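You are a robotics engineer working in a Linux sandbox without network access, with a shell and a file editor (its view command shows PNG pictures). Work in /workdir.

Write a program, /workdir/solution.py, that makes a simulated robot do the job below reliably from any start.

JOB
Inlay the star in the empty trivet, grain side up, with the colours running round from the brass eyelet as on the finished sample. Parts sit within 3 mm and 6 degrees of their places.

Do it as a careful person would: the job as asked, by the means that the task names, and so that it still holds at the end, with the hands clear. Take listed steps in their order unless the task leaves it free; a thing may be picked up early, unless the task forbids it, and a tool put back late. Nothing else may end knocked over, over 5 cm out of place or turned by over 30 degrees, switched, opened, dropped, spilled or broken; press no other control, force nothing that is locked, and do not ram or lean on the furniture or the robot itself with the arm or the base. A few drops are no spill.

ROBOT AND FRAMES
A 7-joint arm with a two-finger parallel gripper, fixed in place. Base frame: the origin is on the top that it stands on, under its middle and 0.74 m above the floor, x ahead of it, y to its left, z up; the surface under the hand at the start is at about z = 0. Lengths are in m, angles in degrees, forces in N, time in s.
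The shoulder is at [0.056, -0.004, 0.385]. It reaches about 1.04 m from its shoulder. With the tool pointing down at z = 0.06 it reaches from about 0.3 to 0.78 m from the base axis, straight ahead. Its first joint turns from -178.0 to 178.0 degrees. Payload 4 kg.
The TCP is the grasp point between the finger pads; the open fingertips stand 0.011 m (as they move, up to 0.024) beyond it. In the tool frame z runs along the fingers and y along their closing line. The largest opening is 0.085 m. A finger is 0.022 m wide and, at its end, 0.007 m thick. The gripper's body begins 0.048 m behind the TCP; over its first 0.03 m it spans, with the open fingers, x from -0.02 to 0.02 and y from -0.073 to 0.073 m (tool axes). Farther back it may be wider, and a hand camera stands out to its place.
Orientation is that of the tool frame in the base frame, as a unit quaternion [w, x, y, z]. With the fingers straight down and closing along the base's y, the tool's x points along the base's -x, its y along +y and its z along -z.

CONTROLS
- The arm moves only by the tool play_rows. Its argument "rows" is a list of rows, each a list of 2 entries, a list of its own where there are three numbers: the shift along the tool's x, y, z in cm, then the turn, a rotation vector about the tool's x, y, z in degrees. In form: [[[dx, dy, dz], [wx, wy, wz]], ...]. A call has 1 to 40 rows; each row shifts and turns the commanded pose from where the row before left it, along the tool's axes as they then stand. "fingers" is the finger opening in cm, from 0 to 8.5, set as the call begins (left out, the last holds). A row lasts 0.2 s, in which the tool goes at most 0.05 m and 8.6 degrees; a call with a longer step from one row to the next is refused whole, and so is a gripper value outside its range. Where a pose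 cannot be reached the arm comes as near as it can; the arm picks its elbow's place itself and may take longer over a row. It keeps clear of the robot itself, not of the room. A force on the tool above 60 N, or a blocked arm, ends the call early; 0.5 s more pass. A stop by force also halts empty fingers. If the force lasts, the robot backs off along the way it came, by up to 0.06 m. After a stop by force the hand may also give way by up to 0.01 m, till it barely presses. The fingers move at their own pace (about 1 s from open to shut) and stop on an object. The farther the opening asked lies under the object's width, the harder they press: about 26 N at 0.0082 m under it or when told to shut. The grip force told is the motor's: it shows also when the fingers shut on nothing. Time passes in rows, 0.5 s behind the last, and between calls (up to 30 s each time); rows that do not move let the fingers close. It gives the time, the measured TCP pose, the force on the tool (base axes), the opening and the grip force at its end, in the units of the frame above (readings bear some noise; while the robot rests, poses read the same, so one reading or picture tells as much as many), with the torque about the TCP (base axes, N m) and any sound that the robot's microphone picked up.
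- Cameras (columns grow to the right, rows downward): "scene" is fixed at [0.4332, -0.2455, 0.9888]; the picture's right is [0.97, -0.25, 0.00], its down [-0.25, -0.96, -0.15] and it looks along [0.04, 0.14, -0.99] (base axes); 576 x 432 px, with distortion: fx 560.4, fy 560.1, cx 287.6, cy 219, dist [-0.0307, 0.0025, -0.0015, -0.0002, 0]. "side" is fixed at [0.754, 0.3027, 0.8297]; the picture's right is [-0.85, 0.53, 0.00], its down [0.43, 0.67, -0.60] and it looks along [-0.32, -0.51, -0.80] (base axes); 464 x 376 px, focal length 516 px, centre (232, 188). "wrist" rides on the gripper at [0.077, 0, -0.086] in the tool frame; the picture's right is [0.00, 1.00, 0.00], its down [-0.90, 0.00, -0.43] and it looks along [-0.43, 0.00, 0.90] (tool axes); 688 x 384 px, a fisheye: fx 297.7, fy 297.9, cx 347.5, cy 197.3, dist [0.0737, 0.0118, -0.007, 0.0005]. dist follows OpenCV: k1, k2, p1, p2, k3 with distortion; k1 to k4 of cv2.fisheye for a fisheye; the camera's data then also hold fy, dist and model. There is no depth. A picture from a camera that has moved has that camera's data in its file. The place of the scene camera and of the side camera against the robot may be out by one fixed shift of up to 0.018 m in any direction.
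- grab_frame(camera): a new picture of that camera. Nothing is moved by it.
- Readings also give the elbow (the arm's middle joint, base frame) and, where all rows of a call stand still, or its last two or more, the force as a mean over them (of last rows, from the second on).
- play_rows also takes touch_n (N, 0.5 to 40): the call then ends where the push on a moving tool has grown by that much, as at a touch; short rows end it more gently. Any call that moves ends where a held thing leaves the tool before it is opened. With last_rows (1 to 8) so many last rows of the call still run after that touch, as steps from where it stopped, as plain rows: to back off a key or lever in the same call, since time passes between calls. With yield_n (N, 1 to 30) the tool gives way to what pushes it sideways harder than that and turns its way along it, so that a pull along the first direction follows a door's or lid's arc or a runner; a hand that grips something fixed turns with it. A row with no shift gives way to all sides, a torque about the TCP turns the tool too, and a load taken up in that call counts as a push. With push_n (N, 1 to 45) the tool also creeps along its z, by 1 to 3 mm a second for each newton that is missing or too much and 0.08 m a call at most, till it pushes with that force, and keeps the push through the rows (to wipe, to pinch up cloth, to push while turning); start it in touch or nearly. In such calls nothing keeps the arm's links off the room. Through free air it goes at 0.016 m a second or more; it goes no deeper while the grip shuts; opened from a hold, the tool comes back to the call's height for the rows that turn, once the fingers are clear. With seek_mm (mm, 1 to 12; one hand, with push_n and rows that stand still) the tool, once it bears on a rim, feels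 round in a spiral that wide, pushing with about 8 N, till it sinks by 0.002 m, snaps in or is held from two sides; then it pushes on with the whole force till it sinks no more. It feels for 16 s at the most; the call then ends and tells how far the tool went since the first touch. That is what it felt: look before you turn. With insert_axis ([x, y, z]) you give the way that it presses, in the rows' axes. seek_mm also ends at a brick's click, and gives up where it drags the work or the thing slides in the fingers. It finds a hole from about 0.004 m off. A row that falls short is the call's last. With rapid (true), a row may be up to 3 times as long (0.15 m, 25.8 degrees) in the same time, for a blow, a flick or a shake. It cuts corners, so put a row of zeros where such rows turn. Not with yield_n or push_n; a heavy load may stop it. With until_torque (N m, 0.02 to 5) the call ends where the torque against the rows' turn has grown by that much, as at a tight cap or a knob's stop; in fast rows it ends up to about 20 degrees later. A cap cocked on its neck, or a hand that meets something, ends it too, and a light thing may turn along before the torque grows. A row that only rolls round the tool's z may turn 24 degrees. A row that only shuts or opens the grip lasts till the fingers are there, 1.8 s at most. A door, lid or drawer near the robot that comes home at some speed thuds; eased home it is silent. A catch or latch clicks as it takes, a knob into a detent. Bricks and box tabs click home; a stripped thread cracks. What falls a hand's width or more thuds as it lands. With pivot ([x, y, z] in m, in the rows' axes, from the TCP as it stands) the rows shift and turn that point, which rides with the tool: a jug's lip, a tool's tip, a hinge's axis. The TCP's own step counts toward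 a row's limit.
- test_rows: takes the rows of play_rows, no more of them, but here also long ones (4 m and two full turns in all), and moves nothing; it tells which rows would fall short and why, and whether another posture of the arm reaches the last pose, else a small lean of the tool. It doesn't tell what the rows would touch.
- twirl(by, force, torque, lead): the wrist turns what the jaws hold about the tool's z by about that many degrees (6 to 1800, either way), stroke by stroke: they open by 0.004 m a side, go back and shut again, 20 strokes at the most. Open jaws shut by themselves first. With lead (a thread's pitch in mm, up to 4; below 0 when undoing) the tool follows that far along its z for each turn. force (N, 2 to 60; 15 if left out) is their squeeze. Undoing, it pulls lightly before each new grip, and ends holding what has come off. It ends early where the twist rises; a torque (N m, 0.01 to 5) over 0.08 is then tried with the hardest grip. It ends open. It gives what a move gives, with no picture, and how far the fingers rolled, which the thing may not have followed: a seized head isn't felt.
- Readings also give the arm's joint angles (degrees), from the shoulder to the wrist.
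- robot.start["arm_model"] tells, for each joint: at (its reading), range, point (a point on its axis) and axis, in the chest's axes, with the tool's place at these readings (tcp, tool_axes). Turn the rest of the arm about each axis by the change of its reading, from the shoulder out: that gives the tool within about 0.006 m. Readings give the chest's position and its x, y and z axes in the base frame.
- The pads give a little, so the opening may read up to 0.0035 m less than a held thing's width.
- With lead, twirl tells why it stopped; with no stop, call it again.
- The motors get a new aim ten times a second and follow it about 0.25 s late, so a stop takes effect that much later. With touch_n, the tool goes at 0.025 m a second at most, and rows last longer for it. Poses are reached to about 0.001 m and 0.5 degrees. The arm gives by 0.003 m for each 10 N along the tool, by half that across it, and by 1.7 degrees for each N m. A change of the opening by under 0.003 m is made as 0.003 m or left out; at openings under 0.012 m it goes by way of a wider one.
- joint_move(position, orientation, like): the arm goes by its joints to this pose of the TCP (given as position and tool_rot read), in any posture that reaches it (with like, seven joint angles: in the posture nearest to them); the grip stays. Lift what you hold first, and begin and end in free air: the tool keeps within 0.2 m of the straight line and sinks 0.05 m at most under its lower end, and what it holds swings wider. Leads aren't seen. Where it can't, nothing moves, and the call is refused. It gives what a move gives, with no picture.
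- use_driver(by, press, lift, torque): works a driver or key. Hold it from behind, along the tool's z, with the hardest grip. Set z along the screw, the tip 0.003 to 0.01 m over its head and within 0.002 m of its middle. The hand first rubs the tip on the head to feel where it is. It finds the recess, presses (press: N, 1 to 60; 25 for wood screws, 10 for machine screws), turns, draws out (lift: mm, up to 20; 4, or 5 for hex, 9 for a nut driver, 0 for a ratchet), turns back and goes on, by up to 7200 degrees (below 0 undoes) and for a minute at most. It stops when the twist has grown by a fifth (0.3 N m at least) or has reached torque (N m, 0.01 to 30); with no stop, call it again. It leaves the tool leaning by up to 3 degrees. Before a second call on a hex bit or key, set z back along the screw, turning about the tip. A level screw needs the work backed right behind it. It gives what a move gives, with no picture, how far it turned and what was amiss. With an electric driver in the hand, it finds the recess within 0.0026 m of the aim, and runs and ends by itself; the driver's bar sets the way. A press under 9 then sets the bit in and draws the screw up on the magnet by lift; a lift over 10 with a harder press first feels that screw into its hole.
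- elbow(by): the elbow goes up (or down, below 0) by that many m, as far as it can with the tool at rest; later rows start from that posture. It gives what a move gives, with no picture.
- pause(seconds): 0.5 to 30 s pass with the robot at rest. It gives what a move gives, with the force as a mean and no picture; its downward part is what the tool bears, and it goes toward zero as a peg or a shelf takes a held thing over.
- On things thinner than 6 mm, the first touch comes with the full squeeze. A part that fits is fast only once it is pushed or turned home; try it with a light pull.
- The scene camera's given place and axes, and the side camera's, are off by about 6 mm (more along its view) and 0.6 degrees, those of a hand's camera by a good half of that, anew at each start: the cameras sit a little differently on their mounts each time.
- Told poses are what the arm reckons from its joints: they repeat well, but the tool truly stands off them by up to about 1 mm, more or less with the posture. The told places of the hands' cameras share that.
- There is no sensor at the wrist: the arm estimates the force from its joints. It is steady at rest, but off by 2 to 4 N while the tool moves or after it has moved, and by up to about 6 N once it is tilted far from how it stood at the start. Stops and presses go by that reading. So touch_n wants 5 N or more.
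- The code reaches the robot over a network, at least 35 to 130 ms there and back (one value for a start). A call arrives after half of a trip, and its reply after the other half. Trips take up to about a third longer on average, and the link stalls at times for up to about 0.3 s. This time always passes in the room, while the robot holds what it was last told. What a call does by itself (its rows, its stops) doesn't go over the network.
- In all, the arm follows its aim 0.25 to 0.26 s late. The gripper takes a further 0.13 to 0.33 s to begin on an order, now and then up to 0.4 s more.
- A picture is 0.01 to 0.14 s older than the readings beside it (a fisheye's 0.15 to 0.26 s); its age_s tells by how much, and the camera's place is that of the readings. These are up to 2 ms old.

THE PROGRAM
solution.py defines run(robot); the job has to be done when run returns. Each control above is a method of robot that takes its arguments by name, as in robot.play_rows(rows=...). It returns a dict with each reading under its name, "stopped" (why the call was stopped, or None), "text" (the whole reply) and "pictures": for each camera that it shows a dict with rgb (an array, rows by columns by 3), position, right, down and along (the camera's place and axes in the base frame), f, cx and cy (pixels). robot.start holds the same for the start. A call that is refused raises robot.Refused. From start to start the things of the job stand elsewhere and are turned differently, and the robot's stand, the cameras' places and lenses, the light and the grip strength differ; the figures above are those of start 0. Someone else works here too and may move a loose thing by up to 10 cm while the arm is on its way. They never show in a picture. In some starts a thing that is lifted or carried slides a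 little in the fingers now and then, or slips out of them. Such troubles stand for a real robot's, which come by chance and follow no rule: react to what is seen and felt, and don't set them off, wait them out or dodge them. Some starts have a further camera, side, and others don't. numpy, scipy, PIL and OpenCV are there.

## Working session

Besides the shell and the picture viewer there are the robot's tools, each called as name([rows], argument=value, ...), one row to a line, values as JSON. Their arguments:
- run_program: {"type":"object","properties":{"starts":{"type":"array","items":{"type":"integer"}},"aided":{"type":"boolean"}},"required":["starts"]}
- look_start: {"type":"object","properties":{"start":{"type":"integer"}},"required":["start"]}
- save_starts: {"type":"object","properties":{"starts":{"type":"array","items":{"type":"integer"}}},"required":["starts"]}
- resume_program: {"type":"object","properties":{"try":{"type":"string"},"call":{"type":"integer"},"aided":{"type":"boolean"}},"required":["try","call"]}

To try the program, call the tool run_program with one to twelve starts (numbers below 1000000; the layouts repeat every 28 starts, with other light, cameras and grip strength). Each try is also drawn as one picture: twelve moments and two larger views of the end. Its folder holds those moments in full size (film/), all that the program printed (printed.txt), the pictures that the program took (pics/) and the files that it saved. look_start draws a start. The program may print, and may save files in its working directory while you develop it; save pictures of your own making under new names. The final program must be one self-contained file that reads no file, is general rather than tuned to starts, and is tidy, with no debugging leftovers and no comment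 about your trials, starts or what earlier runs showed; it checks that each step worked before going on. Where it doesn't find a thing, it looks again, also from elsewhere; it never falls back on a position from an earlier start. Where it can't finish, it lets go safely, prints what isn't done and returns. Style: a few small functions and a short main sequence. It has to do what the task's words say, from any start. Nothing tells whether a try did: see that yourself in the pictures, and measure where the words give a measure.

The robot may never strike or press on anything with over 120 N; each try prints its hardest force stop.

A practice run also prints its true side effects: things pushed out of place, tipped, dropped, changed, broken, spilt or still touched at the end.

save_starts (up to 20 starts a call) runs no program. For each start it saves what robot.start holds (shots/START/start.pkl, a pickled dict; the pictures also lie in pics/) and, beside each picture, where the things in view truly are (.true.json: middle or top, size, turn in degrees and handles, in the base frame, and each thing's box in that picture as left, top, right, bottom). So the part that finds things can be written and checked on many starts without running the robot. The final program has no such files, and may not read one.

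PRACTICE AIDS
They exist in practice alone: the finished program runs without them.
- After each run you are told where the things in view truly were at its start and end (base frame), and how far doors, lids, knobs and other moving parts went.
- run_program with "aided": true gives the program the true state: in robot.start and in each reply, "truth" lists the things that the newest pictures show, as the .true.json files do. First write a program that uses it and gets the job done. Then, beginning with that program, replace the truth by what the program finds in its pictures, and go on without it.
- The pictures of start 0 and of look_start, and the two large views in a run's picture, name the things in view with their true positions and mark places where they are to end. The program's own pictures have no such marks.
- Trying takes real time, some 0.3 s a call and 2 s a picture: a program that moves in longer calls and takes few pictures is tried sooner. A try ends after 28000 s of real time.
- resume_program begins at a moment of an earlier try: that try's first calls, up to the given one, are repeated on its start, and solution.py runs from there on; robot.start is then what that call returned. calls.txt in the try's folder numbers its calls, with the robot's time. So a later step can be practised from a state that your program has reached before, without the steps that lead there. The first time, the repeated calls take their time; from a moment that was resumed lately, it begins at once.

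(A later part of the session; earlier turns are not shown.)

View /workdir/view/l.png

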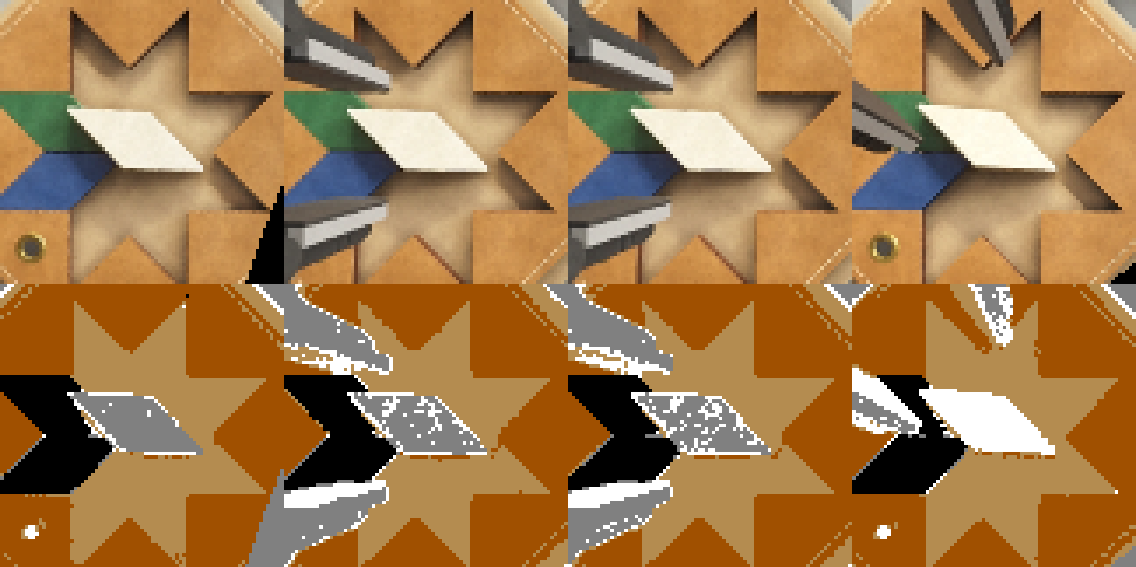

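```bash
cd /workdir; cat dev/vision.py
```

```text
"""Inlays the eight leather diamonds in the empty trivet, in the colour order of the sample."""
from collections import Counter, namedtuple
from contextlib import suppress

import cv2
import numpy as np
from scipy.ndimage import gaussian_filter1d, map_coordinates
from scipy.optimize import least_squares
from scipy.spatial.transform import Rotation

# Lengths are in m and angles in degrees. A pose is [x, y, z, turn, tilt about x, tilt about y]
# of the middle of a thing's top face.
THICKNESS = 0.006       # of a diamond, and the depth of the recess
WIDTH = 0.033           # of a diamond, between parallel sides
POINT_WIDTH = 0.034     # of a point of the recess
TRIVET_RADIUS = 0.112
EYELET_RADIUS = 0.079   # from the trivet's middle to the eyelet
TRIVET_TOP = 0.018
SIN, COS = np.sin(np.pi / 8), np.cos(np.pi / 8)
SLOT_RADIUS = POINT_WIDTH / 2 / SIN     # from the trivet's middle to a diamond's
ROOMIEST_RADIUS = SLOT_RADIUS - 0.0008  # as far from the walls as from neighbours seated against theirs

DYES = ('red', 'green', 'blue')
COLOURS = (*DYES, 'cream')
HUES = {'red': (0.86, -0.07), 'green': (-0.43, 0.24), 'blue': (-0.25, -0.45), 'cream': (0.02, 0.10),
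        'leather': (0.31, 0.41), 'wood': (0.15, 0.22), 'grey': (-0.03, -0.03)}  # log R/G, log G/B
CONTRASTS = {'red': (1, -1, 0), 'green': (-1, 1, 0), 'blue': (-1, 0, 1), 'cream': (0, 0.5, 0.5),
             'leather': (1, 0, -1)}  # RGB weights under which a thing outshines what borders on it

Piece = namedtuple('Piece', 'colour pose score')
Grip = namedtuple('Grip', 'colour skew offset')     # skew: the hand's yaw against the diamond's long axis


class Trouble(Exception):
    """A step did not work."""


# ---------------------------------------------------------------- geometry

def heading(angle):
    """Level unit vectors at these angles."""
    a = np.radians(angle)
    return np.stack([np.cos(a), np.sin(a), np.zeros_like(a)], -1)


def wrap(angle, period=360):
    return (angle + period / 2) % period - period / 2


def flat_pose(position, turn):
    return np.r_[position, turn, 0.0, 0.0]


def axes_of(pose):
    return Rotation.from_euler('ZXY', pose[3:], degrees=True).as_matrix()


def placed(pose, points):
    return pose[:3] + points @ axes_of(pose).T


def levelled(pose, turn=0):
    return flat_pose(pose[:3], pose[3] + turn)


def apart(a, b):
    return np.linalg.norm(a[:2] - b[:2])


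def slot_pose(trivet, slot, radius=SLOT_RADIUS):
    """Where a diamond lies in the star; slots count anticlockwise from the eyelet."""
    angle = 22.5 + 45 * slot
    return flat_pose(placed(trivet, radius * heading(angle)), trivet[3] + angle)


# Outlines run with their own leather on the left.
DIAMOND = heading(90.0 * np.arange(4)) * WIDTH / 2 / np.array([[SIN], [COS]] * 2)
STAR = heading(-22.5 * np.arange(16)) * POINT_WIDTH / np.array([[np.sqrt(0.5)], [SIN]] * 8)
OCTAGON = heading(22.5 + 45.0 * np.arange(8)) * TRIVET_RADIUS


def along_sides(outline, count=7):
    """Points on each side of an outline, with the side's direction and its normal off the leather."""
    sides = np.roll(outline, -1, 0) - outline
    points = outline[:, None] + sides[:, None] * np.linspace(0.16, 0.84, count)[:, None]
    tangents = np.repeat(sides / np.linalg.norm(sides, axis=1, keepdims=True), count, 0)
    return points.reshape(-1, 3), tangents, np.cross(tangents, [0, 0, 1])


STAR_SIDES = along_sides(STAR)
LATTICE = np.stack(np.meshgrid(*[np.linspace(-1, 1, 15)] * 2), -1).reshape(-1, 2)
FACE = LATTICE @ [DIAMOND[0] + DIAMOND[1], DIAMOND[0] - DIAMOND[1]] / 2     # points all over a diamond


# ---------------------------------------------------------------- pictures

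def tone(rgb):
    """Log R/G, log G/B and log G."""
    r, g, b = np.moveaxis(np.log(np.maximum(rgb, 0).astype(np.float32) + 8), -1, 0)
    return np.stack([r - g, g - b, g], -1)


def hue_name(tones):
    """The nearest hue's name; glare may leave a dyed leather half as deep."""
    hues = np.r_[list(HUES.values()), 0.5 * np.array([HUES[colour] for colour in DYES])]
    return np.array([*HUES, *DYES])[np.linalg.norm(tones[..., None, :2] - hues, axis=-1).argmin(-1)]


class View:
    """A picture with its camera; mount corrects the camera's place, grey its colour cast."""

    def __init__(self, picture, mount=np.zeros(6), grey=None):
        self.picture = picture
        self.rgb = picture['rgb']
        told = np.array([picture['right'], picture['down'], picture['along']])
        self.position = picture['position'] + mount[:3] @ told
        self.axes = Rotation.from_rotvec(mount[3:], degrees=True).as_matrix().T @ told
        self.grey = np.median(tone(self.rgb[self.rgb.max(-1) > 50]), 0) if grey is None else grey

    def pixels(self, points):
        camera = self.picture
        x, y, z = np.moveaxis((points - self.position) @ self.axes.T, -1, 0)
        k = camera.get('dist', np.zeros(5))
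        if camera.get('model') == 'fisheye':
            radius = np.hypot(x, y) + 1e-12
            angle = np.arctan2(radius, z)
            scale = angle * np.polyval([*k[::-1], 1], np.minimum(angle, 1.5) ** 2) / radius
            x, y = x * scale, y * scale
        else:
            x, y = x / np.maximum(z, 1e-3), y / np.maximum(z, 1e-3)
            r2 = np.minimum(x * x + y * y, 1)
            scale = np.polyval([k[4], k[1], k[0], 1], r2)
            x, y = (x * scale + 2 * k[2] * x * y + k[3] * (r2 + 2 * x * x),
                    y * scale + 2 * k[3] * x * y + k[2] * (r2 + 2 * y * y))
        return np.stack([camera['f'] * x + camera['cx'], camera.get('fy', camera['f']) * y + camera['cy']], -1)

    def colours(self, points):
        """RGB at these points; black outside the picture."""
        u, v = np.moveaxis(self.pixels(points), -1, 0)
        return np.stack([map_coordinates(self.rgb[..., c], [v, u], np.float32, order=1) for c in range(3)], -1)

    def balanced(self, rgb):
        """Tones without the colour cast; what burns out to white counts as cream."""
        tones = tone(rgb) - self.grey
        tones[(rgb[..., 1] > 245) & (rgb[..., 2] > 220), :2] = HUES['cream']
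        return tones

    def tones(self, points):
        return self.balanced(self.colours(points))


# ---------------------------------------------------------------- finding things

CELL = 0.002


def grid(centre, half):
    """A level square of points round a centre, rows along y."""
    steps = np.arange(-round(half / CELL), round(half / CELL) + 1) * CELL
    x, y = np.meshgrid(steps, steps)
    return centre[:3] + np.stack([x, y, np.zeros_like(x)], -1)


def drawn(outline, turn, half):
    """The outline, turned and filled, on a grid."""
    middle = round(half / CELL)
    image = np.zeros((2 * middle + 1,) * 2, np.uint8)
    corners = placed(flat_pose([0, 0, 0], turn), outline)[:, :2] / CELL + middle
    cv2.fillPoly(image, [np.int32(np.round(corners * 16))], 1, shift=4)
    return image.astype(np.float32)


def peaks(scores, least, size):
    """Indices of the scores on a grid that are the highest in a square of this size round them."""
    square = np.ones((round(size / CELL) | 1,) * 2, np.uint8)
    return np.argwhere((scores > least) & (scores == cv2.dilate(scores, square)))


def find_edges(view, samples, pose, hue, reach):
    """The first clear edge across each sample point, from the leather out: its pixel, its normal, and if it is seen."""
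    points, tangents, normals = samples
    across = np.linspace(-1.6 * reach, 1.6 * reach, 49)
    strips = (points[:, None, None] + normals[:, None, None] * across[:, None, None]
              + tangents[:, None, None] * np.linspace(-0.002, 0.002, 7)[:, None])
    profiles = view.colours(placed(pose, strips)).mean(2)
    signal = profiles @ CONTRASTS[hue]
    fall = -gaussian_filter1d(signal, 2.5, order=1, mode='nearest')
    steep = fall[:, 8:-8] >= 0.4 * fall[:, 8:-8].max(1, keepdims=True)
    peak = (steep & (fall[:, 8:-8] >= fall[:, 9:-7])).argmax(1) + 8
    rows = np.arange(len(peak))
    before, top, after = (fall[rows, peak + i] for i in (-1, 0, 1))
    shift = np.clip((after - before) / np.maximum(4 * top - 2 * (before + after), 1e-6), -1, 1)
    found = points + normals * np.interp(peak + shift, np.arange(49), across)[:, None]
    seen = ((hue_name(view.balanced(profiles[:, :7].mean(1))) == hue) & (profiles.max(2).min(1) > 5)
            & (signal[rows, peak - 8] - signal[rows, peak + 8] > 10) & (top >= np.maximum(before, after)))
    pixels = view.pixels(placed(pose, found))
    ahead = view.pixels(placed(pose, found + 0.001 * tangents)) - pixels
    return pixels, ahead[:, ::-1] * [1, -1] / (np.linalg.norm(ahead, axis=1, keepdims=True) + 1e-9), seen


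def misfit(view, samples, pose, edges):
    """Distances in pixels between an outline and the edges found for it."""
    pixels, normals, seen = edges
    return ((view.pixels(placed(pose, samples[0])) - pixels) * normals).sum(1) * seen


def fit(view, samples, pose, hue, leeway, reaches):
    """Fits an outline to a picture; leeway is how far each part of the pose is expected to be off.

    Gives the pose and which sample points agree with it."""
    leeway, change = np.array(leeway), np.zeros(6)
    for reach in reaches:
        edges = find_edges(view, samples, pose + leeway * change, hue, reach)
        change = least_squares(
            lambda c: np.r_[misfit(view, samples, pose + leeway * c, edges), 0.2 * c],
            change, loss='soft_l1' if reach > 0.003 else 'cauchy', f_scale=0.4).x
    pose = pose + leeway * change
    return pose, edges[2] & (np.abs(misfit(view, samples, pose, edges)) < 0.8)


def find_stars(view, centre, half):
    """Rough poses, up to an eighth of a turn, of the trivets in a square round the centre."""
    points = grid(np.r_[centre[:2], TRIVET_TOP], half)
    names = hue_name(cv2.blur(view.tones(points), (3, 3)))
    leather, filling = np.float32(names == 'leather'), np.float32(np.isin(names, ('wood', *COLOURS)))
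    turns, scores = range(0, 45, 5), []
    for turn in turns:
        star, rim = drawn(STAR, turn, 0.13), drawn(OCTAGON, turn, 0.13)
        frame = (rim - star) / (rim - star).sum() - star / star.sum() - 0.5 * (1 - rim) / (1 - rim).sum()
        scores.append(np.minimum(cv2.filter2D(leather, -1, frame, borderType=cv2.BORDER_CONSTANT),
                                 1.5 * cv2.filter2D(filling, -1, star / star.sum())))
    best, turn = np.max(scores, 0), np.argmax(scores, 0)
    return [flat_pose(points[i, j], turns[turn[i, j]]) for i, j in peaks(best, 0.4, 0.2)]


def fit_star(view, pose, reaches=(0.004, 0.002)):
    """The star's exact pose, or None unless sides of several directions agree with it."""
    pose, agree = fit(view, STAR_SIDES, pose, 'leather', [0.005, 0.005, 0.005, 3, 0, 0], reaches)
    directions = np.round(np.degrees(np.arctan2(*STAR_SIDES[1].T[:2])) / 45).astype(int) % 4
    note('   star', pose[:4] * [1000, 1000, 1000, 1], np.bincount(directions, agree))
    return pose if (np.bincount(directions, agree) >= 6).sum() >= 3 else None


def turned_to_eyelet(view, pose):
    """The star's pose with its x axis pointing at the eyelet, or None where no eyelet shows."""
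    ring = heading(22.5 * np.arange(16))
    places = EYELET_RADIUS * heading(45.0 * np.arange(8))[:, None]
    hole = view.tones(placed(pose, places + 0.002 * ring))[..., 2].mean(1)
    around = view.tones(placed(pose, places + 0.012 * ring))
    darkness = (np.median(around[..., 2], 1) - hole) * ((hue_name(around) == 'leather').mean(1) > 0.7)
    second, first = np.sort(darkness)[-2:]
    if first < 0.2 or first < 2 * second:
        return None
    return pose + [0, 0, 0, 45 * darkness.argmax(), 0, 0]


def sight_stars(view, centre, half):
    """Exact poses of the trivets whose star and eyelet show clearly."""
    poses = (fit_star(view, pose, (0.006, 0.004, 0.002)) for pose in find_stars(view, centre, half))
    poses = (turned_to_eyelet(view, pose) for pose in poses if pose is not None)
    return [pose for pose in poses if pose is not None]


def colour_at(view, pose):
    """The name of the hue that fills a diamond's outline, or None where it is mixed."""
    points = np.concatenate([along_sides(DIAMOND * scale, 4)[0] for scale in (0.25, 0.5, 0.7)])
    name, count = Counter(hue_name(view.tones(placed(pose, points)))).most_common(1)[0]
    return str(name) if count > 0.65 * len(points) else None


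def read_star(view, pose):
    return tuple(colour_at(view, slot_pose(pose, slot)) for slot in range(8))


def side_kernels(turn):
    """For each side of a diamond, a filter that compares a band inside it with a band outside."""
    x = grid(np.zeros(3), 0.05) @ axes_of(flat_pose([0, 0, 0], turn))
    for point, tangent, normal in zip(*(a[1::3] for a in along_sides(DIAMOND, 3))):
        out = (x - point) @ normal
        band = (np.abs((x - point) @ tangent - 0.4 * out * np.sign(point @ tangent)) < 0.016) * (np.abs(out) < 0.007)
        inside, outside = band * (out < -0.001), band * (out > 0.001)
        yield np.float32(inside / inside.sum() - outside / outside.sum())


def find_diamonds(view, centre, half):
    """All diamonds that show in a square round the centre, the clearest first."""
    points = grid(centre, half)
    tones = view.tones(points)
    likeness = -np.linalg.norm(tones[..., None, :2] - np.float32([HUES[c] for c in COLOURS]), axis=-1)
    likeness[..., 3] = np.maximum(likeness[..., 3], -0.2) + 0.7 * np.maximum(tones[..., 2], -0.2)
    turns = range(0, 180, 6)
    scores = np.array([np.min([cv2.filter2D(likeness, -1, k) for k in side_kernels(turn)], 0) for turn in turns])
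    best = scores.max(0)
    pieces = [Piece(COLOURS[c], flat_pose(points[i, j], turns[scores[:, i, j, c].argmax()]), best[i, j, c])
              for i, j, c in peaks(best, 0.12, 0.03)]
    return sorted((p for p in pieces if colour_at(view, p.pose) == p.colour), key=lambda p: -p.score)


def fit_diamond(view, colour, pose, leeway, reaches=(0.005, 0.003, 0.002), outline=DIAMOND, wall=0.002):
    """The pose of a diamond's top, or None; a side that faces the camera shows this much of its wall."""
    points, tangents, normals = along_sides(outline, 9)
    to_camera = (view.position - placed(pose, points)) @ axes_of(pose)
    points[:, 2] -= wall * ((to_camera * normals).sum(1) > 0.1 * to_camera[:, 2])
    pose, agree = fit(view, (points, tangents, normals), pose, colour, leeway, reaches)
    note('   fit', colour, pose * [1000, 1000, 1000, 1, 1, 1], agree.reshape(4, -1).sum(1))
    return pose if (agree.reshape(4, -1).sum(1) >= 3).sum() >= 3 else None
```

```bash
cd /workdir; cat dev/act.py | head -420
```

```text
# ---------------------------------------------------------------- the arm

CLEAR_Z = 0.33          # fingertips above everything on the table
SURVEY_Z = 0.25
INSPECT_Z = 0.10
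CARRY_Z = 0.04
GRIP_DEPTH = 0.0042     # how far the fingertips reach down a diamond's sides
WIDE, OPEN, GRIP, SHUT = 8.5, 4.0, 2.5, 0   # finger openings in cm
SHUT_EXTRA = 0.0007     # shut fingers reach this much farther than those on a diamond
PAD_HALF = 0.011
FINGER_ROOM = LATTICE @ [[0.012, 0, 0], [0, 0.028, 0]]  # points under and between the open fingers
SKEWS = (-22.5, 22.5)   # the hand's yaw against a diamond's long axis, for its two pairs of sides
LEVEL, NO_SHIFT = np.zeros(2), np.zeros(3)
STILL = [[0, 0, 0], [0, 0, 0]]


def tool_axes(yaw, lean):
    """Fingers down with the camera behind them as seen along yaw; lean swings them to the camera's side."""
    return Rotation.from_euler('ZY', [yaw, 180 + lean], degrees=True).as_matrix()


def tilted(tilt):
    return Rotation.from_rotvec([*tilt, 0], degrees=True).as_matrix()


class Arm:
    """Moves the fingertips: x and y of their middle, z of their lowest corner.

    The hand has a yaw, a lean to reach far, and a tilt about x and y to suit a sloping diamond."""

    def __init__(self, robot):
        self.robot, self.reading = robot, robot.start
        self.finger = 0.0234    # from the TCP to the fingertips, opened to a diamond's width
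        self.mount, self.grey = np.zeros(6), None
        self.tilt, self.gripped_at = LEVEL, None
        model = robot.start['arm_model']
        joints = np.array(model['point']) + robot.start['chest position']
        self.shoulder = np.r_[joints[0, :2], joints[1, 2]]
        self.span = np.linalg.norm(joints[[3, 5]] - joints[[1, 3]], axis=1).sum() - 0.02
        self.hand = np.linalg.norm(np.subtract(model['tcp'], model['point'][5])) + self.finger
        self.take_measured_pose()

    def bearing(self, point):
        return np.degrees(np.arctan2(point[1] - self.shoulder[1], point[0] - self.shoulder[0]))

    def within_range(self, yaw, point):
        """That yaw, in the full turn that the last joint covers at this point."""
        return self.bearing(point) + (yaw - self.bearing(point)) % 360

    def lean_to_reach(self, point, yaw):
        """The least lean with which the fingertips reach the point, or None."""
        for lean in range(21):
            if np.linalg.norm(point[:3] - self.hand * tool_axes(yaw, lean)[:, 2] - self.shoulder) < self.span:
                return lean
        return None

    def take_measured_pose(self):
        w, x, y, z = self.reading['tool_rot']
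        self.tcp, self.axes = np.array(self.reading['position']), Rotation.from_quat([x, y, z, w]).as_matrix()
        rough = self.bearing(self.tcp) + 180 + self.reading['joint angles'][6]
        axes = tilted(self.tilt).T @ self.axes
        self.yaw = rough + wrap(np.degrees(np.arctan2(-axes[0, 1], axes[1, 1])) - rough)
        self.lean = np.degrees(np.arcsin(axes[2, 0]))

    @property
    def tip(self):
        return self.tcp + self.finger * self.axes[:, 2] - [0, 0, PAD_HALF * abs(np.sin(np.radians(self.lean)))]

    def over(self, pose, height):
        """Where the fingertips are when their pads stand this high over a diamond's middle."""
        return pose[:3] + tilted(self.tilt) @ ([0, 0, height] - 0.0003 * self.lean * heading(self.yaw))

    def rows_to(self, tip, yaw=None, lean=None, tilt=None, step=0.03):
        """Rows for a straight line to there, which becomes the commanded pose."""
        start = self.tip, self.yaw, self.lean, self.tilt
        end = np.hstack([old if new is None else new for old, new in zip(start, (tip[:3], yaw, lean, tilt))])
        way = np.abs(end - np.hstack(start))
        count = int(max(np.linalg.norm(way[:3]) / step, np.hypot(way[3], way[4:].sum()) / 8)) + 1
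        rows = []
        for state in np.linspace(np.hstack(start), end, count + 1)[1:]:
            tcp, axes = self.tcp, self.axes
            self.yaw, self.lean, self.tilt = state[3], state[4], state[5:]
            self.axes = tilted(self.tilt) @ tool_axes(self.yaw, self.lean)
            self.tcp = tcp + state[:3] - self.tip
            rows.append([((self.tcp - tcp) @ axes * 100).tolist(),
                         Rotation.from_matrix(axes.T @ self.axes).as_rotvec(degrees=True).tolist()])
        return rows

    def play(self, rows, **options):
        for first in range(0, len(rows), 40):
            self.reading = self.robot.play_rows(rows=rows[first:first + 40], **options)
            stopped = self.reading['stopped']
            if stopped:
                self.reading = self.robot.pause(seconds=0.5)
                self.take_measured_pose()
                raise Trouble(stopped)

    def settle(self, rows, **options):
        """Plays rows that end in free air and waits for the hand to stand still."""
        self.play(rows + [STILL] * 4, **options)
        note('   err', (self.reading['position'] - self.tcp) * 1000, 'j', self.reading['joint angles'][2::2]) if np.linalg.norm(self.reading['position'] - self.tcp) > 0.0012 else None
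        self.tcp = np.array(self.reading['position'])

    def move(self, tip, yaw=None, lean=None, tilt=None, step=0.03, **options):
        self.settle(self.rows_to(tip, yaw, lean, tilt, step), **options)

    def travel(self, tip, yaw=None, lean=0, **options):
        """Goes there level with the higher of the two places."""
        level = max(self.tip[2], tip[2])
        self.settle(self.rows_to([*self.tip[:2], level], step=0.02) + [STILL]
                    + self.rows_to([*tip[:2], level], yaw, lean, LEVEL) + self.rows_to(tip), **options)

    def rise(self, z):
        if self.tip[2] < z:
            self.play(self.rows_to([*self.tip[:2], z], step=0.015))

    def sink(self, tip):
        """Goes slowly down to there; tells how far above it something held the hand up."""
        self.play(self.rows_to(tip, step=0.002) + [STILL] * 4)
        return self.reading['position'][2] - self.tcp[2]

    def touch(self, lowest):
        """Goes down until the hand bears on something; tells whether it did."""
        try:
            self.play(self.rows_to([*self.tip[:2], lowest], step=0.0012), touch_n=6)
        except Trouble:
            return True
        return False

    def press_on(self, spot, yaw=None, tilt=LEVEL):
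        """Sets the shut fingers lightly on what lies at this spot and gives its height."""
        self.rise(spot[2] + 0.01)
        self.move(spot[:3] + [0, 0, 0.01], yaw, tilt=tilt, step=0.015, fingers=SHUT)
        if not self.touch(spot[2] - 0.012):
            raise Trouble('nothing was felt under the fingertips')
        held_up = self.sink(self.tip - [0, 0, 0.0022])
        return self.tip[2] + held_up - SHUT_EXTRA

    def fingers(self, opening):
        self.play([STILL] * 2, fingers=opening)
        self.gripped_at = (self.tip, self.yaw, self.lean) if opening == GRIP else None

    def holding(self):
        return self.gripped_at is not None and self.reading['finger_gap'] > WIDTH - 0.004

    def look(self):
        return View(self.robot.grab_frame(camera='wrist')['pictures']['wrist'], self.mount, self.grey)


# ---------------------------------------------------------------- looking round

class Bench:
    """What is known about the work."""

    def __init__(self):
        self.trivet = self.sample = self.order = None
        self.loose, self.inlaid, self.tries = [], set(), Counter()
        self.slot = 0           # the one being filled
        self.focus = None       # where the hand last worked

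    def missing(self):
        return [slot for slot in range(8) if slot not in self.inlaid]

    def is_inlaid(self, piece):
        places = [slot_pose(self.trivet, slot) for slot in self.inlaid if self.order[slot] == piece.colour]
        return any(apart(piece.pose, p) < 0.025 and abs(wrap(piece.pose[3] - p[3], 180)) < 15 for p in places)

    def raised(self, points):
        """Which points lie over the trivet's rim or over an inlaid diamond."""
        x, y, _ = np.moveaxis((points - self.trivet[:3]) @ axes_of(self.trivet), -1, 0)
        slot, angle = np.divmod(np.degrees(np.arctan2(y, x)) % 360, 45)
        radius, angle = np.hypot(x, y), np.radians(np.minimum(angle, 45 - angle))
        bare = (radius * np.sin(np.pi / 4 - angle) < POINT_WIDTH) & np.isin(slot, self.missing())
        return (radius * np.cos(angle) < TRIVET_RADIUS * COS) & ~bare


def views_from_above(arm, place, height, count):
    """Wrist pictures from over a place, with the hand turned through half a turn."""
    yaws = arm.bearing(place) + np.linspace(90, 270, count)
    views = []
    for yaw in yaws[::1 if arm.yaw < yaws.mean() else -1]:
        arm.travel([*place[:2], height], yaw, fingers=WIDE)
        views.append(arm.look())
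    return views


def look_round(arm, centre):
    """Yields all cameras' pictures with the hand over the centre and then, if asked for more, elsewhere."""
    stations = [(0.48 * heading(bearing), CLEAR_Z) for bearing in (-35, 0, 35)]
    for place, height in stations if centre is None else [(centre, SURVEY_Z)] + stations:
        yield views_from_above(arm, place, height, 2) + [
            View(arm.robot.grab_frame(camera=name)['pictures'][name])
            for name in arm.robot.start['pictures'] if name != 'wrist']


def empty_trivet(views):
    """The rough pose of the trivet whose star is bare, or None."""
    for view in views:
        for pose in find_stars(view, 0.45 * heading(0), 0.65):
            if not set(read_star(view, pose)) & set(DYES) and fit_star(view, pose, (0.006, 0.004)) is not None:
                return pose
    return None


def first_found(results, what):
    for result in results:
        if result is not None:
            return result
    raise Trouble(f'{what} was not found')


def calibrate(arm, rough):
    """Finds the wrist camera's true place on the hand from views of the trivet; gives the trivet's pose."""
    arm.mount, arm.grey = np.zeros(6), None
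    views = views_from_above(arm, rough, SURVEY_Z, 2)
    arm.grey = views[0].grey
    views += views_from_above(arm, rough, 0.07, 3)
    sightings = [(view, pose) for view in views for pose in sight_stars(view, rough, 0.16) if apart(pose, rough) < 0.06]
    if len(sightings) < 4:
        raise Trouble('the trivet and its eyelet were not seen clearly')
    trivet = flat_pose([*sightings[-1][1][:2], TRIVET_TOP], sightings[-1][1][3])
    edges = [find_edges(view, STAR_SIDES, pose, 'leather', 0.002) for view, pose in sightings]
    mount_leeway, pose_leeway = np.repeat([0.004, 0.3], 3), np.array([0.02, 0.02, 0, 3, 0, 0])

    def misfits(change):
        return [misfit(View(view.picture, mount_leeway * change[:6], arm.grey), STAR_SIDES,
                       trivet + pose_leeway * change[6:], found) for (view, _), found in zip(sightings, edges)]

    change = least_squares(lambda c: np.concatenate([3 * c] + misfits(c)), np.zeros(12), loss='soft_l1').x
    note('mount', mount_leeway[:3] * change[:3] * 1000, mount_leeway[3:] * change[3:6], 'res', np.array([np.percentile(np.abs(m), 70) for m in misfits(change)]), 'grey', arm.grey)
    if max(np.percentile(np.abs(gaps), 70) for gaps in misfits(change)) > 2:
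        raise Trouble('the views of the trivet disagree')
    arm.mount = mount_leeway * change[:6]
    return trivet + pose_leeway * change[6:]


def measure_fingers(arm, trivet):
    """Touches the trivet's rim to learn how far the fingertips reach."""
    spot = placed(trivet, 0.075 * heading(180))
    arm.travel([*spot[:2], CARRY_Z], arm.within_range(trivet[3] + 180, spot))
    height = arm.press_on(spot)
    arm.move([*spot[:2], height + 0.006])
    rim = fit_star(arm.look(), trivet)
    if rim is None or abs(height - rim[2]) > 0.004:
        raise Trouble('the trivet was not felt where it was seen')
    arm.finger += height - rim[2]
    note('finger', height, rim[2], arm.finger)


def read_sample(views, bench, readings):
    """The sample's colours from its eyelet round, once two pictures agree on them; else None."""
    for view in views:
        for pose in sight_stars(view, bench.trivet, 0.55):
            order = read_star(view, pose)
            note('  sample', pose[:4], order)
            if apart(pose, bench.trivet) > TRIVET_RADIUS and set(order) <= set(COLOURS):
                bench.sample = pose
                readings[order] += 1
                if readings[order] == 2:
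                    return order
    return None


def set_up(arm, bench):
    """Finds the trivet, calibrates the hand on it and reads the sample."""
    arm.rise(CLEAR_Z)
    rough = empty_trivet(View(picture) for picture in arm.robot.start['pictures'].values()) if not bench.tries else None
    bench.tries['set up'] += 1
    if rough is None:
        rough = first_found(map(empty_trivet, look_round(arm, None)), 'the empty trivet')
    bench.trivet = bench.focus = calibrate(arm, rough)
    note('trivet', bench.trivet)
    measure_fingers(arm, bench.trivet)
    readings = Counter()
    bench.order = first_found((read_sample(views, bench, readings) for views in look_round(arm, bench.trivet)),
                              "the sample's colour order")


def moved_trivet(views, bench):
    """The pose of the star nearest to where the trivet was, or None."""
    poses = [pose for view in views for pose in sight_stars(view, bench.trivet, 0.3)
             if apart(pose, bench.trivet) < 0.13 and apart(pose, bench.sample) > 0.05]
    return flat_pose([*poses[0][:2], TRIVET_TOP], poses[0][3]) if poses else None


def note_loose(views, bench):
    """Adds what these pictures show of diamonds that belong to neither star, summing their scores."""
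    for view in views:
        samples = [bench.sample] + [pose for pose in find_stars(view, bench.sample, 0.25)
                                    if apart(pose, bench.trivet) > TRIVET_RADIUS]
        for seen in find_diamonds(view, bench.trivet[:3], 0.45):
            if bench.is_inlaid(seen) or any(apart(seen.pose, pose) < 0.09 for pose in samples):
                continue
            for i, known in enumerate(bench.loose):
                if known.colour == seen.colour and apart(known.pose, seen.pose) < 0.03:
                    bench.loose[i] = known._replace(score=known.score + seen.score)
                    break
            else:
                bench.loose.append(seen)
    for p in bench.loose * bool(views): note('  ', p.colour, p.pose[:3], p.pose[3], p.score)


def loose_diamond(views, bench, colour):
    """The loose diamond of this colour that lies nearest to where the hand last worked, or None."""
    note_loose(views, bench)
    count = sum(bench.order[slot] == colour for slot in bench.missing())
    pieces = sorted((p for p in bench.loose if p.colour == colour and p.score > 0.3), key=lambda p: -p.score)
    return min(pieces[:count], key=lambda p: apart(p.pose, bench.focus), default=None)


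def view_of_star(arm, bench):
    """A picture from just over the trivet and the trivet's pose in it; a moved trivet is looked for."""
    for _ in range(2):
        arm.travel([*(bench.trivet[:3] + 0.025 * heading(arm.yaw))[:2], INSPECT_Z], fingers=WIDE)
        view = arm.look()
        trivet = fit_star(view, bench.trivet)
        if trivet is not None:
            bench.trivet = flat_pose([*trivet[:2], TRIVET_TOP], trivet[3])
            return view, trivet
        bench.trivet = first_found((moved_trivet(views, bench) for views in look_round(arm, bench.trivet)), 'the trivet')
    raise Trouble('the star was not seen clearly')


def laid_pose(view, place, colour):
    """The pose of the diamond of this colour that lies about in that place of the star, or None."""
    if colour_at(view, place) != colour:
        return None
    pose = fit_diamond(view, colour, place, [0.003, 0.003, 0, 3, 0, 0], (0.006, 0.003, 0.002), wall=0)
    note('  LAID', colour, None if pose is None else np.r_[(pose - place)[:2] @ axes_of(place)[:2, :2] * 1000, (pose - place)[3]])
    return pose


def seat(arm, bench, slot, pose, place):
    """Slides a diamond into its point under the fingertips, in a small circle if it stands proud.

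    It counts as inlaid if it lay flush with the rim."""
    proud = arm.press_on(pose) - place[2]
    note('  FLUSH' if abs(proud) < 0.0015 else '  PROUD', proud * 1000)
    if proud > -0.0015:
        rows = []
        for turn in [0] if proud < 0.0015 else range(180, 541, 45):
            rows += arm.rows_to([*(place[:3] + 0.003 * heading(place[3] + turn))[:2], arm.tip[2]], step=0.0015)
        arm.play(rows + [STILL])
    arm.rise(CARRY_Z)
    if abs(proud) < 0.0015:
        bench.inlaid.add(slot)


def inspect(arm, bench):
    """Checks the star by sight and seats the diamonds that lie only about in their places.

    While the diamond last fetched is astray it may hide inlaid ones, so these are not judged then."""
    for last in (False, False, False, True):
        view, trivet = view_of_star(arm, bench)
        unseated, complete = [], not bench.missing()
        for slot in range(8) if bench.slot in bench.inlaid else bench.missing():
            place = slot_pose(trivet, slot)
            pose = laid_pose(view, place, bench.order[slot])
            if pose is None:
                if complete or colour_at(view, place) == 'wood':
                    bench.inlaid.discard(slot)
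            elif slot not in bench.inlaid or apart(pose, place) > 0.0022 or abs(pose[3] - place[3]) > 4:
                bench.inlaid.discard(slot)
                unseated.append((slot, pose, place))
        if last or not unseated:
            return
        seat(arm, bench, *unseated[0])


# ---------------------------------------------------------------- a diamond that has slipped

def tilt_of(pose):
    """The tilt about x and y of a diamond that clearly slopes; level for any other."""
    tilt = np.degrees(np.cross([0, 0, 1], axes_of(pose)[:, 2])[:2])
    return tilt if np.linalg.norm(tilt) > 7 else LEVEL


def on_rim(bench, pose):
    """Whether a diamond lies on the rim or on inlaid diamonds, wholly or in part."""
    face = placed(pose, FACE)
    return (bench.raised(face) & (face[:, 2] > TRIVET_TOP + 0.0035)).any()


def in_recess(bench, pose):
    return apart(pose, bench.trivet) < 0.07 and not on_rim(bench, pose)


def covered(raised, pose, points, shifts):
    """The share of a diamond's points that lie over something raised after each shift."""
    return raised(placed(pose, points) + shifts[..., None, :]).mean(-1)


def support(bench, pose, shifts):
    """How far within its footing on the rim a diamond's middle lies after each shift."""
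    face = placed(levelled(pose), FACE)
    reach = (face - pose[:3]) @ heading(22.5 * np.arange(16)).T
    return np.where(bench.raised(face + shifts[..., None, :])[..., None], reach, -0.05).max(-2).min(-1)


def lies_ready(bench, pose, skew):
    """False where the trivet's shape leaves a diamond on edge, or the fingers no room beside it."""
    if in_recess(bench, pose):
        return not covered(bench.raised, levelled(pose, skew), FINGER_ROOM, NO_SHIFT)
    return not on_rim(bench, pose) or support(bench, pose, NO_SHIFT) > 0.003


def woodwork(arm, bench):
    """Looks at the table; gives a function that tells which points lie over the rests, the board or a trivet."""
    points = grid(np.r_[bench.trivet[:2], 0.003], 0.45)
    taken = np.float32(np.any([np.isin(hue_name(view.tones(points)), ('wood', 'leather'))
                               for view in views_from_above(arm, bench.trivet, SURVEY_Z, 2)], 0))
    return lambda p: map_coordinates(taken, np.moveaxis((p - points[0, 0]) / CELL, -1, 0)[1::-1], order=1, cval=1) > 0.5


def way_onto_rim(bench, pose, wish):
    """A spot where the rim bears a diamond, and a short shift that lays it wholly on the rim."""
    shifts = heading(10.0 * np.arange(36))[:, None] * np.arange(0, 0.06, 0.002)[:, None]
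    face = placed(pose, FACE)
```

```bash
cd /workdir; cat dev/act.py | tail -n +421; echo ------; cat dev/drop.py; echo ------; cat dev/debug.py; echo -----; cat dev/build.sh
```

```text
    footing = face[bench.raised(face)]
    spot = footing[np.linalg.norm(footing - footing.mean(0), axis=1).argmin()]
    cost = 20 * np.maximum(0.012 - support(bench, pose, shifts), 0) + np.linalg.norm(shifts - wish, axis=-1)
    cost[np.cumsum(~bench.raised(spot + shifts), 1) > 0] = np.inf
    return spot, shifts.reshape(-1, 3)[cost.argmin()]


def way_to_room(raised, pose, wish):
    """A short shift along the ground, clear of what is raised, after which the fingers have room."""
    shifts = heading(2.0 * np.arange(180))[:, None] * np.arange(0, 0.2, 0.003)[:, None]
    overlap = covered(raised, pose, 0.97 * FACE, shifts)
    crowding = np.min([covered(raised, levelled(pose, skew), 1.1 * FINGER_ROOM, shifts) for skew in SKEWS], 0)
    cost = 5 * np.sqrt(crowding + overlap) + 0.09 * overlap.cumsum(1) + np.linalg.norm(shifts - wish, axis=-1)
    cost[np.cumsum(overlap > overlap[0, 0] + (0.4 if tilt_of(pose).any() else 0.08), 1) > 0] = np.inf
    note('  way', overlap[0, 0], crowding[0, 0], crowding.ravel()[cost.argmin()], cost.min())
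    return shifts.reshape(-1, 3)[cost.argmin()]


def slide(arm, bench, pose, wish):
    """Drags a diamond under the fingertips to where it can be gripped, near the wish; gives its new pose."""
    spot, tilt = pose[:3], LEVEL
    if on_rim(bench, pose):
        spot, shift = way_onto_rim(bench, pose, wish)
    elif in_recess(bench, pose):
        shift = way_to_room(bench.raised, pose, wish)
    else:
        yaw, lean, tilt = arm.yaw, arm.lean, tilt_of(pose)
        shift = way_to_room(woodwork(arm, bench), pose, wish)
        arm.travel(spot + [0, 0, 0.055], yaw, lean, fingers=SHUT)
    note('  SLIDE', 'rim' if on_rim(bench, pose) else 'recess' if in_recess(bench, pose) else 'table', 'at', (spot - pose[:3]) * 1000, 'by', shift * 1000, 'to', (pose[:3] + shift) * 1000, 'tilt', pose[4:])
    height = arm.press_on(spot, tilt=tilt)
    arm.play(arm.rows_to(arm.tip + shift, step=0.003) + [STILL], push_n=6)
    arm.take_measured_pose()
    note('  slid', height * 1000, arm.tip[2] * 1000, arm.reading['ft_force'])
    arm.rise(CARRY_Z)
    return flat_pose(pose[:3] + shift, pose[3])


# ---------------------------------------------------------------- handling the diamonds

def choose_grip(arm, bench, pose, other_sides):
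    """The hand's yaw, lean and skew on a diamond: in reach, off the wrist's stops, the camera facing the work."""
    place, options = slot_pose(bench.trivet, bench.slot), []
    for skew in SKEWS:
        laying = arm.within_range(place[3] + skew, place)
        for half_turn in (0, 180):
            yaw = arm.within_range(pose[3] + skew + half_turn, pose)
            lean = arm.lean_to_reach(pose[:3] + [0, 0, 0.05], yaw)
            if lean is not None:
                cramped = sum(max(0, 40 - abs(wrap(y - arm.bearing(p)))) for y, p in ((yaw, pose), (laying, place)))
                outward = max(0, heading(yaw)[:2] @ (place[:2] - pose[:2]))
                cost = 10 * lean + cramped + 400 * outward + abs(yaw - laying) / 10
                options.append((cost + 300 * (not lies_ready(bench, pose, skew)), yaw, lean, skew))
    if not options:
        raise Trouble('a diamond lies out of reach')
    best = min(options)
    return min(options, key=lambda option: option[0] + 100 * (other_sides and option[3] == best[3]))[1:]


def sight_diamond(view, bench, piece):
    """The pose of the diamond that was expected there."""
    for near in find_diamonds(view, piece.pose[:3], 0.1):
        if near.colour == piece.colour and apart(near.pose, piece.pose) < 0.06 and not bench.is_inlaid(near):
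            pose = fit_diamond(view, piece.colour, near.pose, [0.004, 0.004, 0.004, 4, 3, 3])
            if pose is not None:
                return pose
    raise Trouble(f'the {piece.colour} diamond is not where it was seen')


def approach(arm, bench, piece, other_sides):
    """Brings the open fingers just over a diamond; gives its pose, by sight and touch, and the hand's skew."""
    pose = piece.pose
    for _ in range(2):
        yaw, lean, skew = choose_grip(arm, bench, pose, other_sides)
        note('pick', piece.colour, pose[:3], 'yaw', yaw, 'lean', lean, 'skew', skew)
        above = pose[:3] + [0, 0, 0.055]
        arm.travel([*(slot_pose(bench.trivet, bench.slot)[:2] + above[:2]) / 2, above[2]], yaw, lean, fingers=OPEN)
        arm.move(above)
        pose = sight_diamond(arm.look(), bench, piece._replace(pose=pose))
        turn = wrap(pose[3] + skew - yaw, 180)
        if abs(turn) < 20:
            break
    pose[2] = arm.press_on(pose, yaw + turn, LEVEL if on_rim(bench, pose) else tilt_of(pose))
    arm.rise(pose[2] + 0.006)
    arm.move(arm.over(pose, 0.006), fingers=OPEN)
    close = fit_diamond(arm.look(), piece.colour, pose, [0.003, 0.003, 0, 3, 3, 3])
    return pose if close is None else close, skew


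def close_on(arm, pose):
    """Takes a diamond by the upper part of two parallel sides; tells whether the fingers hold it."""
    held_up = arm.sink(arm.over(pose, -GRIP_DEPTH - 0.0001 * arm.lean))
    if held_up < 0.0015:
        arm.fingers(GRIP)
    note('  top', pose[2], 'tilt', pose[4:], 'held up', held_up * 1000, 'gap', arm.reading['finger_gap'], arm.reading['finger_force'], 'j', arm.reading['joint angles'][2::2])
    if not arm.holding():
        note('  MISSED')
        arm.fingers(OPEN)
        arm.rise(CARRY_Z)
    return arm.holding()


def pick(arm, bench, piece):
    """Grips a diamond; one that lies badly, or that both pairs of sides fail on, is slid to a better place."""
    misses = 0
    for attempt in range(bench.tries[bench.slot], bench.tries[bench.slot] + 6):
        pose, skew = approach(arm, bench, piece, attempt % 2)
        ready = lies_ready(bench, pose, skew)
        if ready and close_on(arm, pose):
            return Grip(piece.colour, skew, (pose[:3] - arm.reading['position']) @ arm.axes * [1, 0, 1])
        misses += 1
        if not ready or misses > 1:
            pose, misses = slide(arm, bench, pose, 0.003 * attempt * heading(135.0 * attempt)), 0
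        piece = piece._replace(pose=pose)
    raise Trouble(f'the fingers got no hold of the {piece.colour} diamond')


def held_pose(arm, view, grip):
    """The pose of the diamond in the fingers, turned with the hand; the grip squashes it a little."""
    narrower = arm.reading['finger_gap'] / (WIDTH + 0.0005)
    outline = DIAMOND @ axes_of(flat_pose([0, 0, 0], grip.skew)) * [narrower ** -0.5, narrower, 1]
    expected = flat_pose(arm.tcp + arm.axes @ grip.offset, arm.yaw)
    pose = fit_diamond(view, grip.colour, expected, [0.004, 0.001, 0, 2, 0, 6], (0.007, 0.004, 0.002), outline)
    if pose is None or not arm.holding():
        raise Trouble('the diamond slipped in the fingers')
    note('  inhand', (pose - expected)[:3] @ arm.axes * 1000, (pose - expected)[3:])
    return pose


def carry(arm, place, grip):
    """Takes the held diamond low over its place and turns it there."""
    arm.rise(max(CARRY_Z, arm.tip[2] + 0.015))
    swing = arm.bearing(place) - arm.bearing(arm.tip)
    arm.settle(arm.rows_to([*place[:2], arm.tip[2]], arm.yaw + swing, tilt=LEVEL)
               + arm.rows_to(arm.tip, arm.within_range(place[3] + grip.skew, place)))


def insert(arm, trivet, slot, grip):
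    """Lines the held diamond up by sight, lowers it into the recess and lets it go; gives its place."""
    for _ in range(6):
        view = arm.look()
        held, star = held_pose(arm, view, grip), fit_star(view, trivet)
        if star is None:
            raise Trouble('the trivet is not where it was seen')
        error = slot_pose(star, slot, ROOMIEST_RADIUS) + [0, 0, THICKNESS + 0.003, grip.skew, 0, 0] - held
        turn, pitch = wrap(error[3]), error[5] * (abs(error[5]) > 3.5)
        note('  error', error[:3] * 1000, turn, error[5])
        if np.linalg.norm(error[:2]) < 0.0007 and abs(error[2]) < 0.002 and abs(turn) < 0.7 and not pitch:
            held_up = arm.sink([*arm.tip[:2] + error[:2], star[2] + 0.0004])
            note('  down', held_up * 1000, arm.reading['ft_force'])
            arm.fingers(OPEN)
            return slot_pose(star, slot)
        arm.move(arm.tip + error[:3], arm.yaw + turn, arm.lean + pitch, step=0.01)
    raise Trouble('the diamond could not be lined up with its place')


def next_diamond(arm, bench):
    """A loose diamond for the slot being filled; it is looked for anew unless this is the first try."""
    colour = bench.order[bench.slot]
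    piece = None if bench.tries[bench.slot] else loose_diamond([], bench, colour)
    if piece is None:
        bench.loose = []
        piece = first_found((loose_diamond(views, bench, colour) for views in look_round(arm, bench.trivet)),
                            f'a loose {colour} diamond')
    bench.loose = [other for other in bench.loose if other is not piece]
    return piece


def inlay(arm, bench):
    """Fetches a diamond of the right colour and lays it in the next slot."""
    if bench.slot in bench.inlaid:
        bench.slot = bench.missing()[0]
    try:
        piece = next_diamond(arm, bench)
        note('SLOT', bench.slot, 'try', bench.tries[bench.slot], 't', arm.reading['time_s'])
        grip = pick(arm, bench, piece)
        carry(arm, slot_pose(bench.trivet, bench.slot), grip)
        place = insert(arm, bench.trivet, bench.slot, grip)
        seat(arm, bench, bench.slot, place, place)
    finally:
        bench.tries[bench.slot] += 1
        bench.focus = arm.tip


def let_go(arm):
    """Lays a diamond that is still held back where it was taken, and lifts the open hand."""
    if arm.holding():
        tip, yaw, lean = arm.gripped_at
        with suppress(Trouble):
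            arm.travel([*tip[:2], max(CARRY_Z, tip[2] + 0.015)], yaw, lean)
            arm.touch(tip[2] - 0.001)
    with suppress(Trouble):
        arm.fingers(OPEN)
        arm.rise(INSPECT_Z)


def run(robot):
    arm, bench = Arm(robot), Bench()
    for _ in range(20):
        try:
            if bench.order is None:
                set_up(arm, bench)
            inspect(arm, bench)
            if not bench.missing():
                break
            inlay(arm, bench)
        except (Trouble, robot.Refused) as trouble:
            print('Trouble:', trouble)
            let_go(arm)
    with suppress(Trouble):
        arm.rise(SURVEY_Z)
    if bench.missing():
        print('Not done: no diamond is inlaid in these places, counted from the eyelet:', bench.missing())
    else:
        print('The star is inlaid.')
    note('time', arm.reading['time_s'])
------


_carry, _dropped, _rng = carry, Counter(), []


def carry(arm, place, grip):
    if not _rng:
        _rng.append(np.random.default_rng(int(abs(place[0]) * 1e7)))
    if any(abs(wrap(place[3] - k)) < 10 for k in _dropped):
        return _carry(arm, place, grip)
    _dropped[place[3]] = 1
    rng = _rng[0]
    centre = place[:3] - SLOT_RADIUS * heading(place[3])
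    arm.rise(max(CARRY_Z, arm.tip[2] + 0.015))
    start, yaw0 = arm.tip, arm.yaw
    swing = arm.bearing(place) - arm.bearing(start)
    end = np.r_[place[:2], start[2]]
    fs = np.linspace(0, 1, 200)
    mode = rng.choice(MODES)
    normal = heading(place[3] - 22.5 - 45 * (len(_dropped) - 1) + np.array([0, 90.]))
    box = np.abs((start + (end - start) * fs[:, None] - centre) @ normal.T).max(1)
    f = {'channel': fs[np.abs(box - rng.uniform(0.12, 0.14)).argmin()], 'any': rng.uniform(0.05, 1), 'turn': 1, 'trivet': rng.choice(fs[box < .1])}[mode]
    yaw = yaw0 + f * swing
    if mode == 'turn':
        yaw += rng.uniform() * (arm.within_range(place[3] + grip.skew, place) - yaw)
    arm.move(start + f * (end - start), yaw, tilt=LEVEL)
    try:
        arm.fingers(6.0)
    finally:
        arm.gripped_at = None
        note('DROP', mode, f)
    raise Trouble('test drop')


MODES = ['channel']
------


def print(*a):
    with open('notes.txt', 'a') as f:
        f.write(' '.join(map(str, a)) + '\n')


def note(*a):
    print(*[np.round(np.float64(x), 4 if np.abs(np.ravel(x)[:3]).max() < 1 else 2).tolist() if isinstance(x, (np.ndarray, float, np.floating)) else x for x in a])


_run = run


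def run(robot):
    import pickle
    log = []
    wrist = [0]

    class Proxy:
        start, Refused = robot.start, robot.Refused

        def __getattr__(self, name):
            def call(**kw):
                r = getattr(robot, name)(**kw)
                log.append((name, kw, dict(r)))
                if kw.get('camera') == 'wrist':
                    print('    pic', wrist[0], 'call', len(log))
                    wrist[0] += 1
                return r
            return call
    try:
        _run(Proxy())
    finally:
        pickle.dump((dict(robot.start), log), open('log.pkl', 'wb'))
-----
cd /workdir; cat dev/vision.py dev/act.py $1 dev/debug.py > solution.py
[ -n "$1" ] && sed -i 's/for _ in range(20):/for _ in range(30):/' solution.py
python3 -c "import solution"
```

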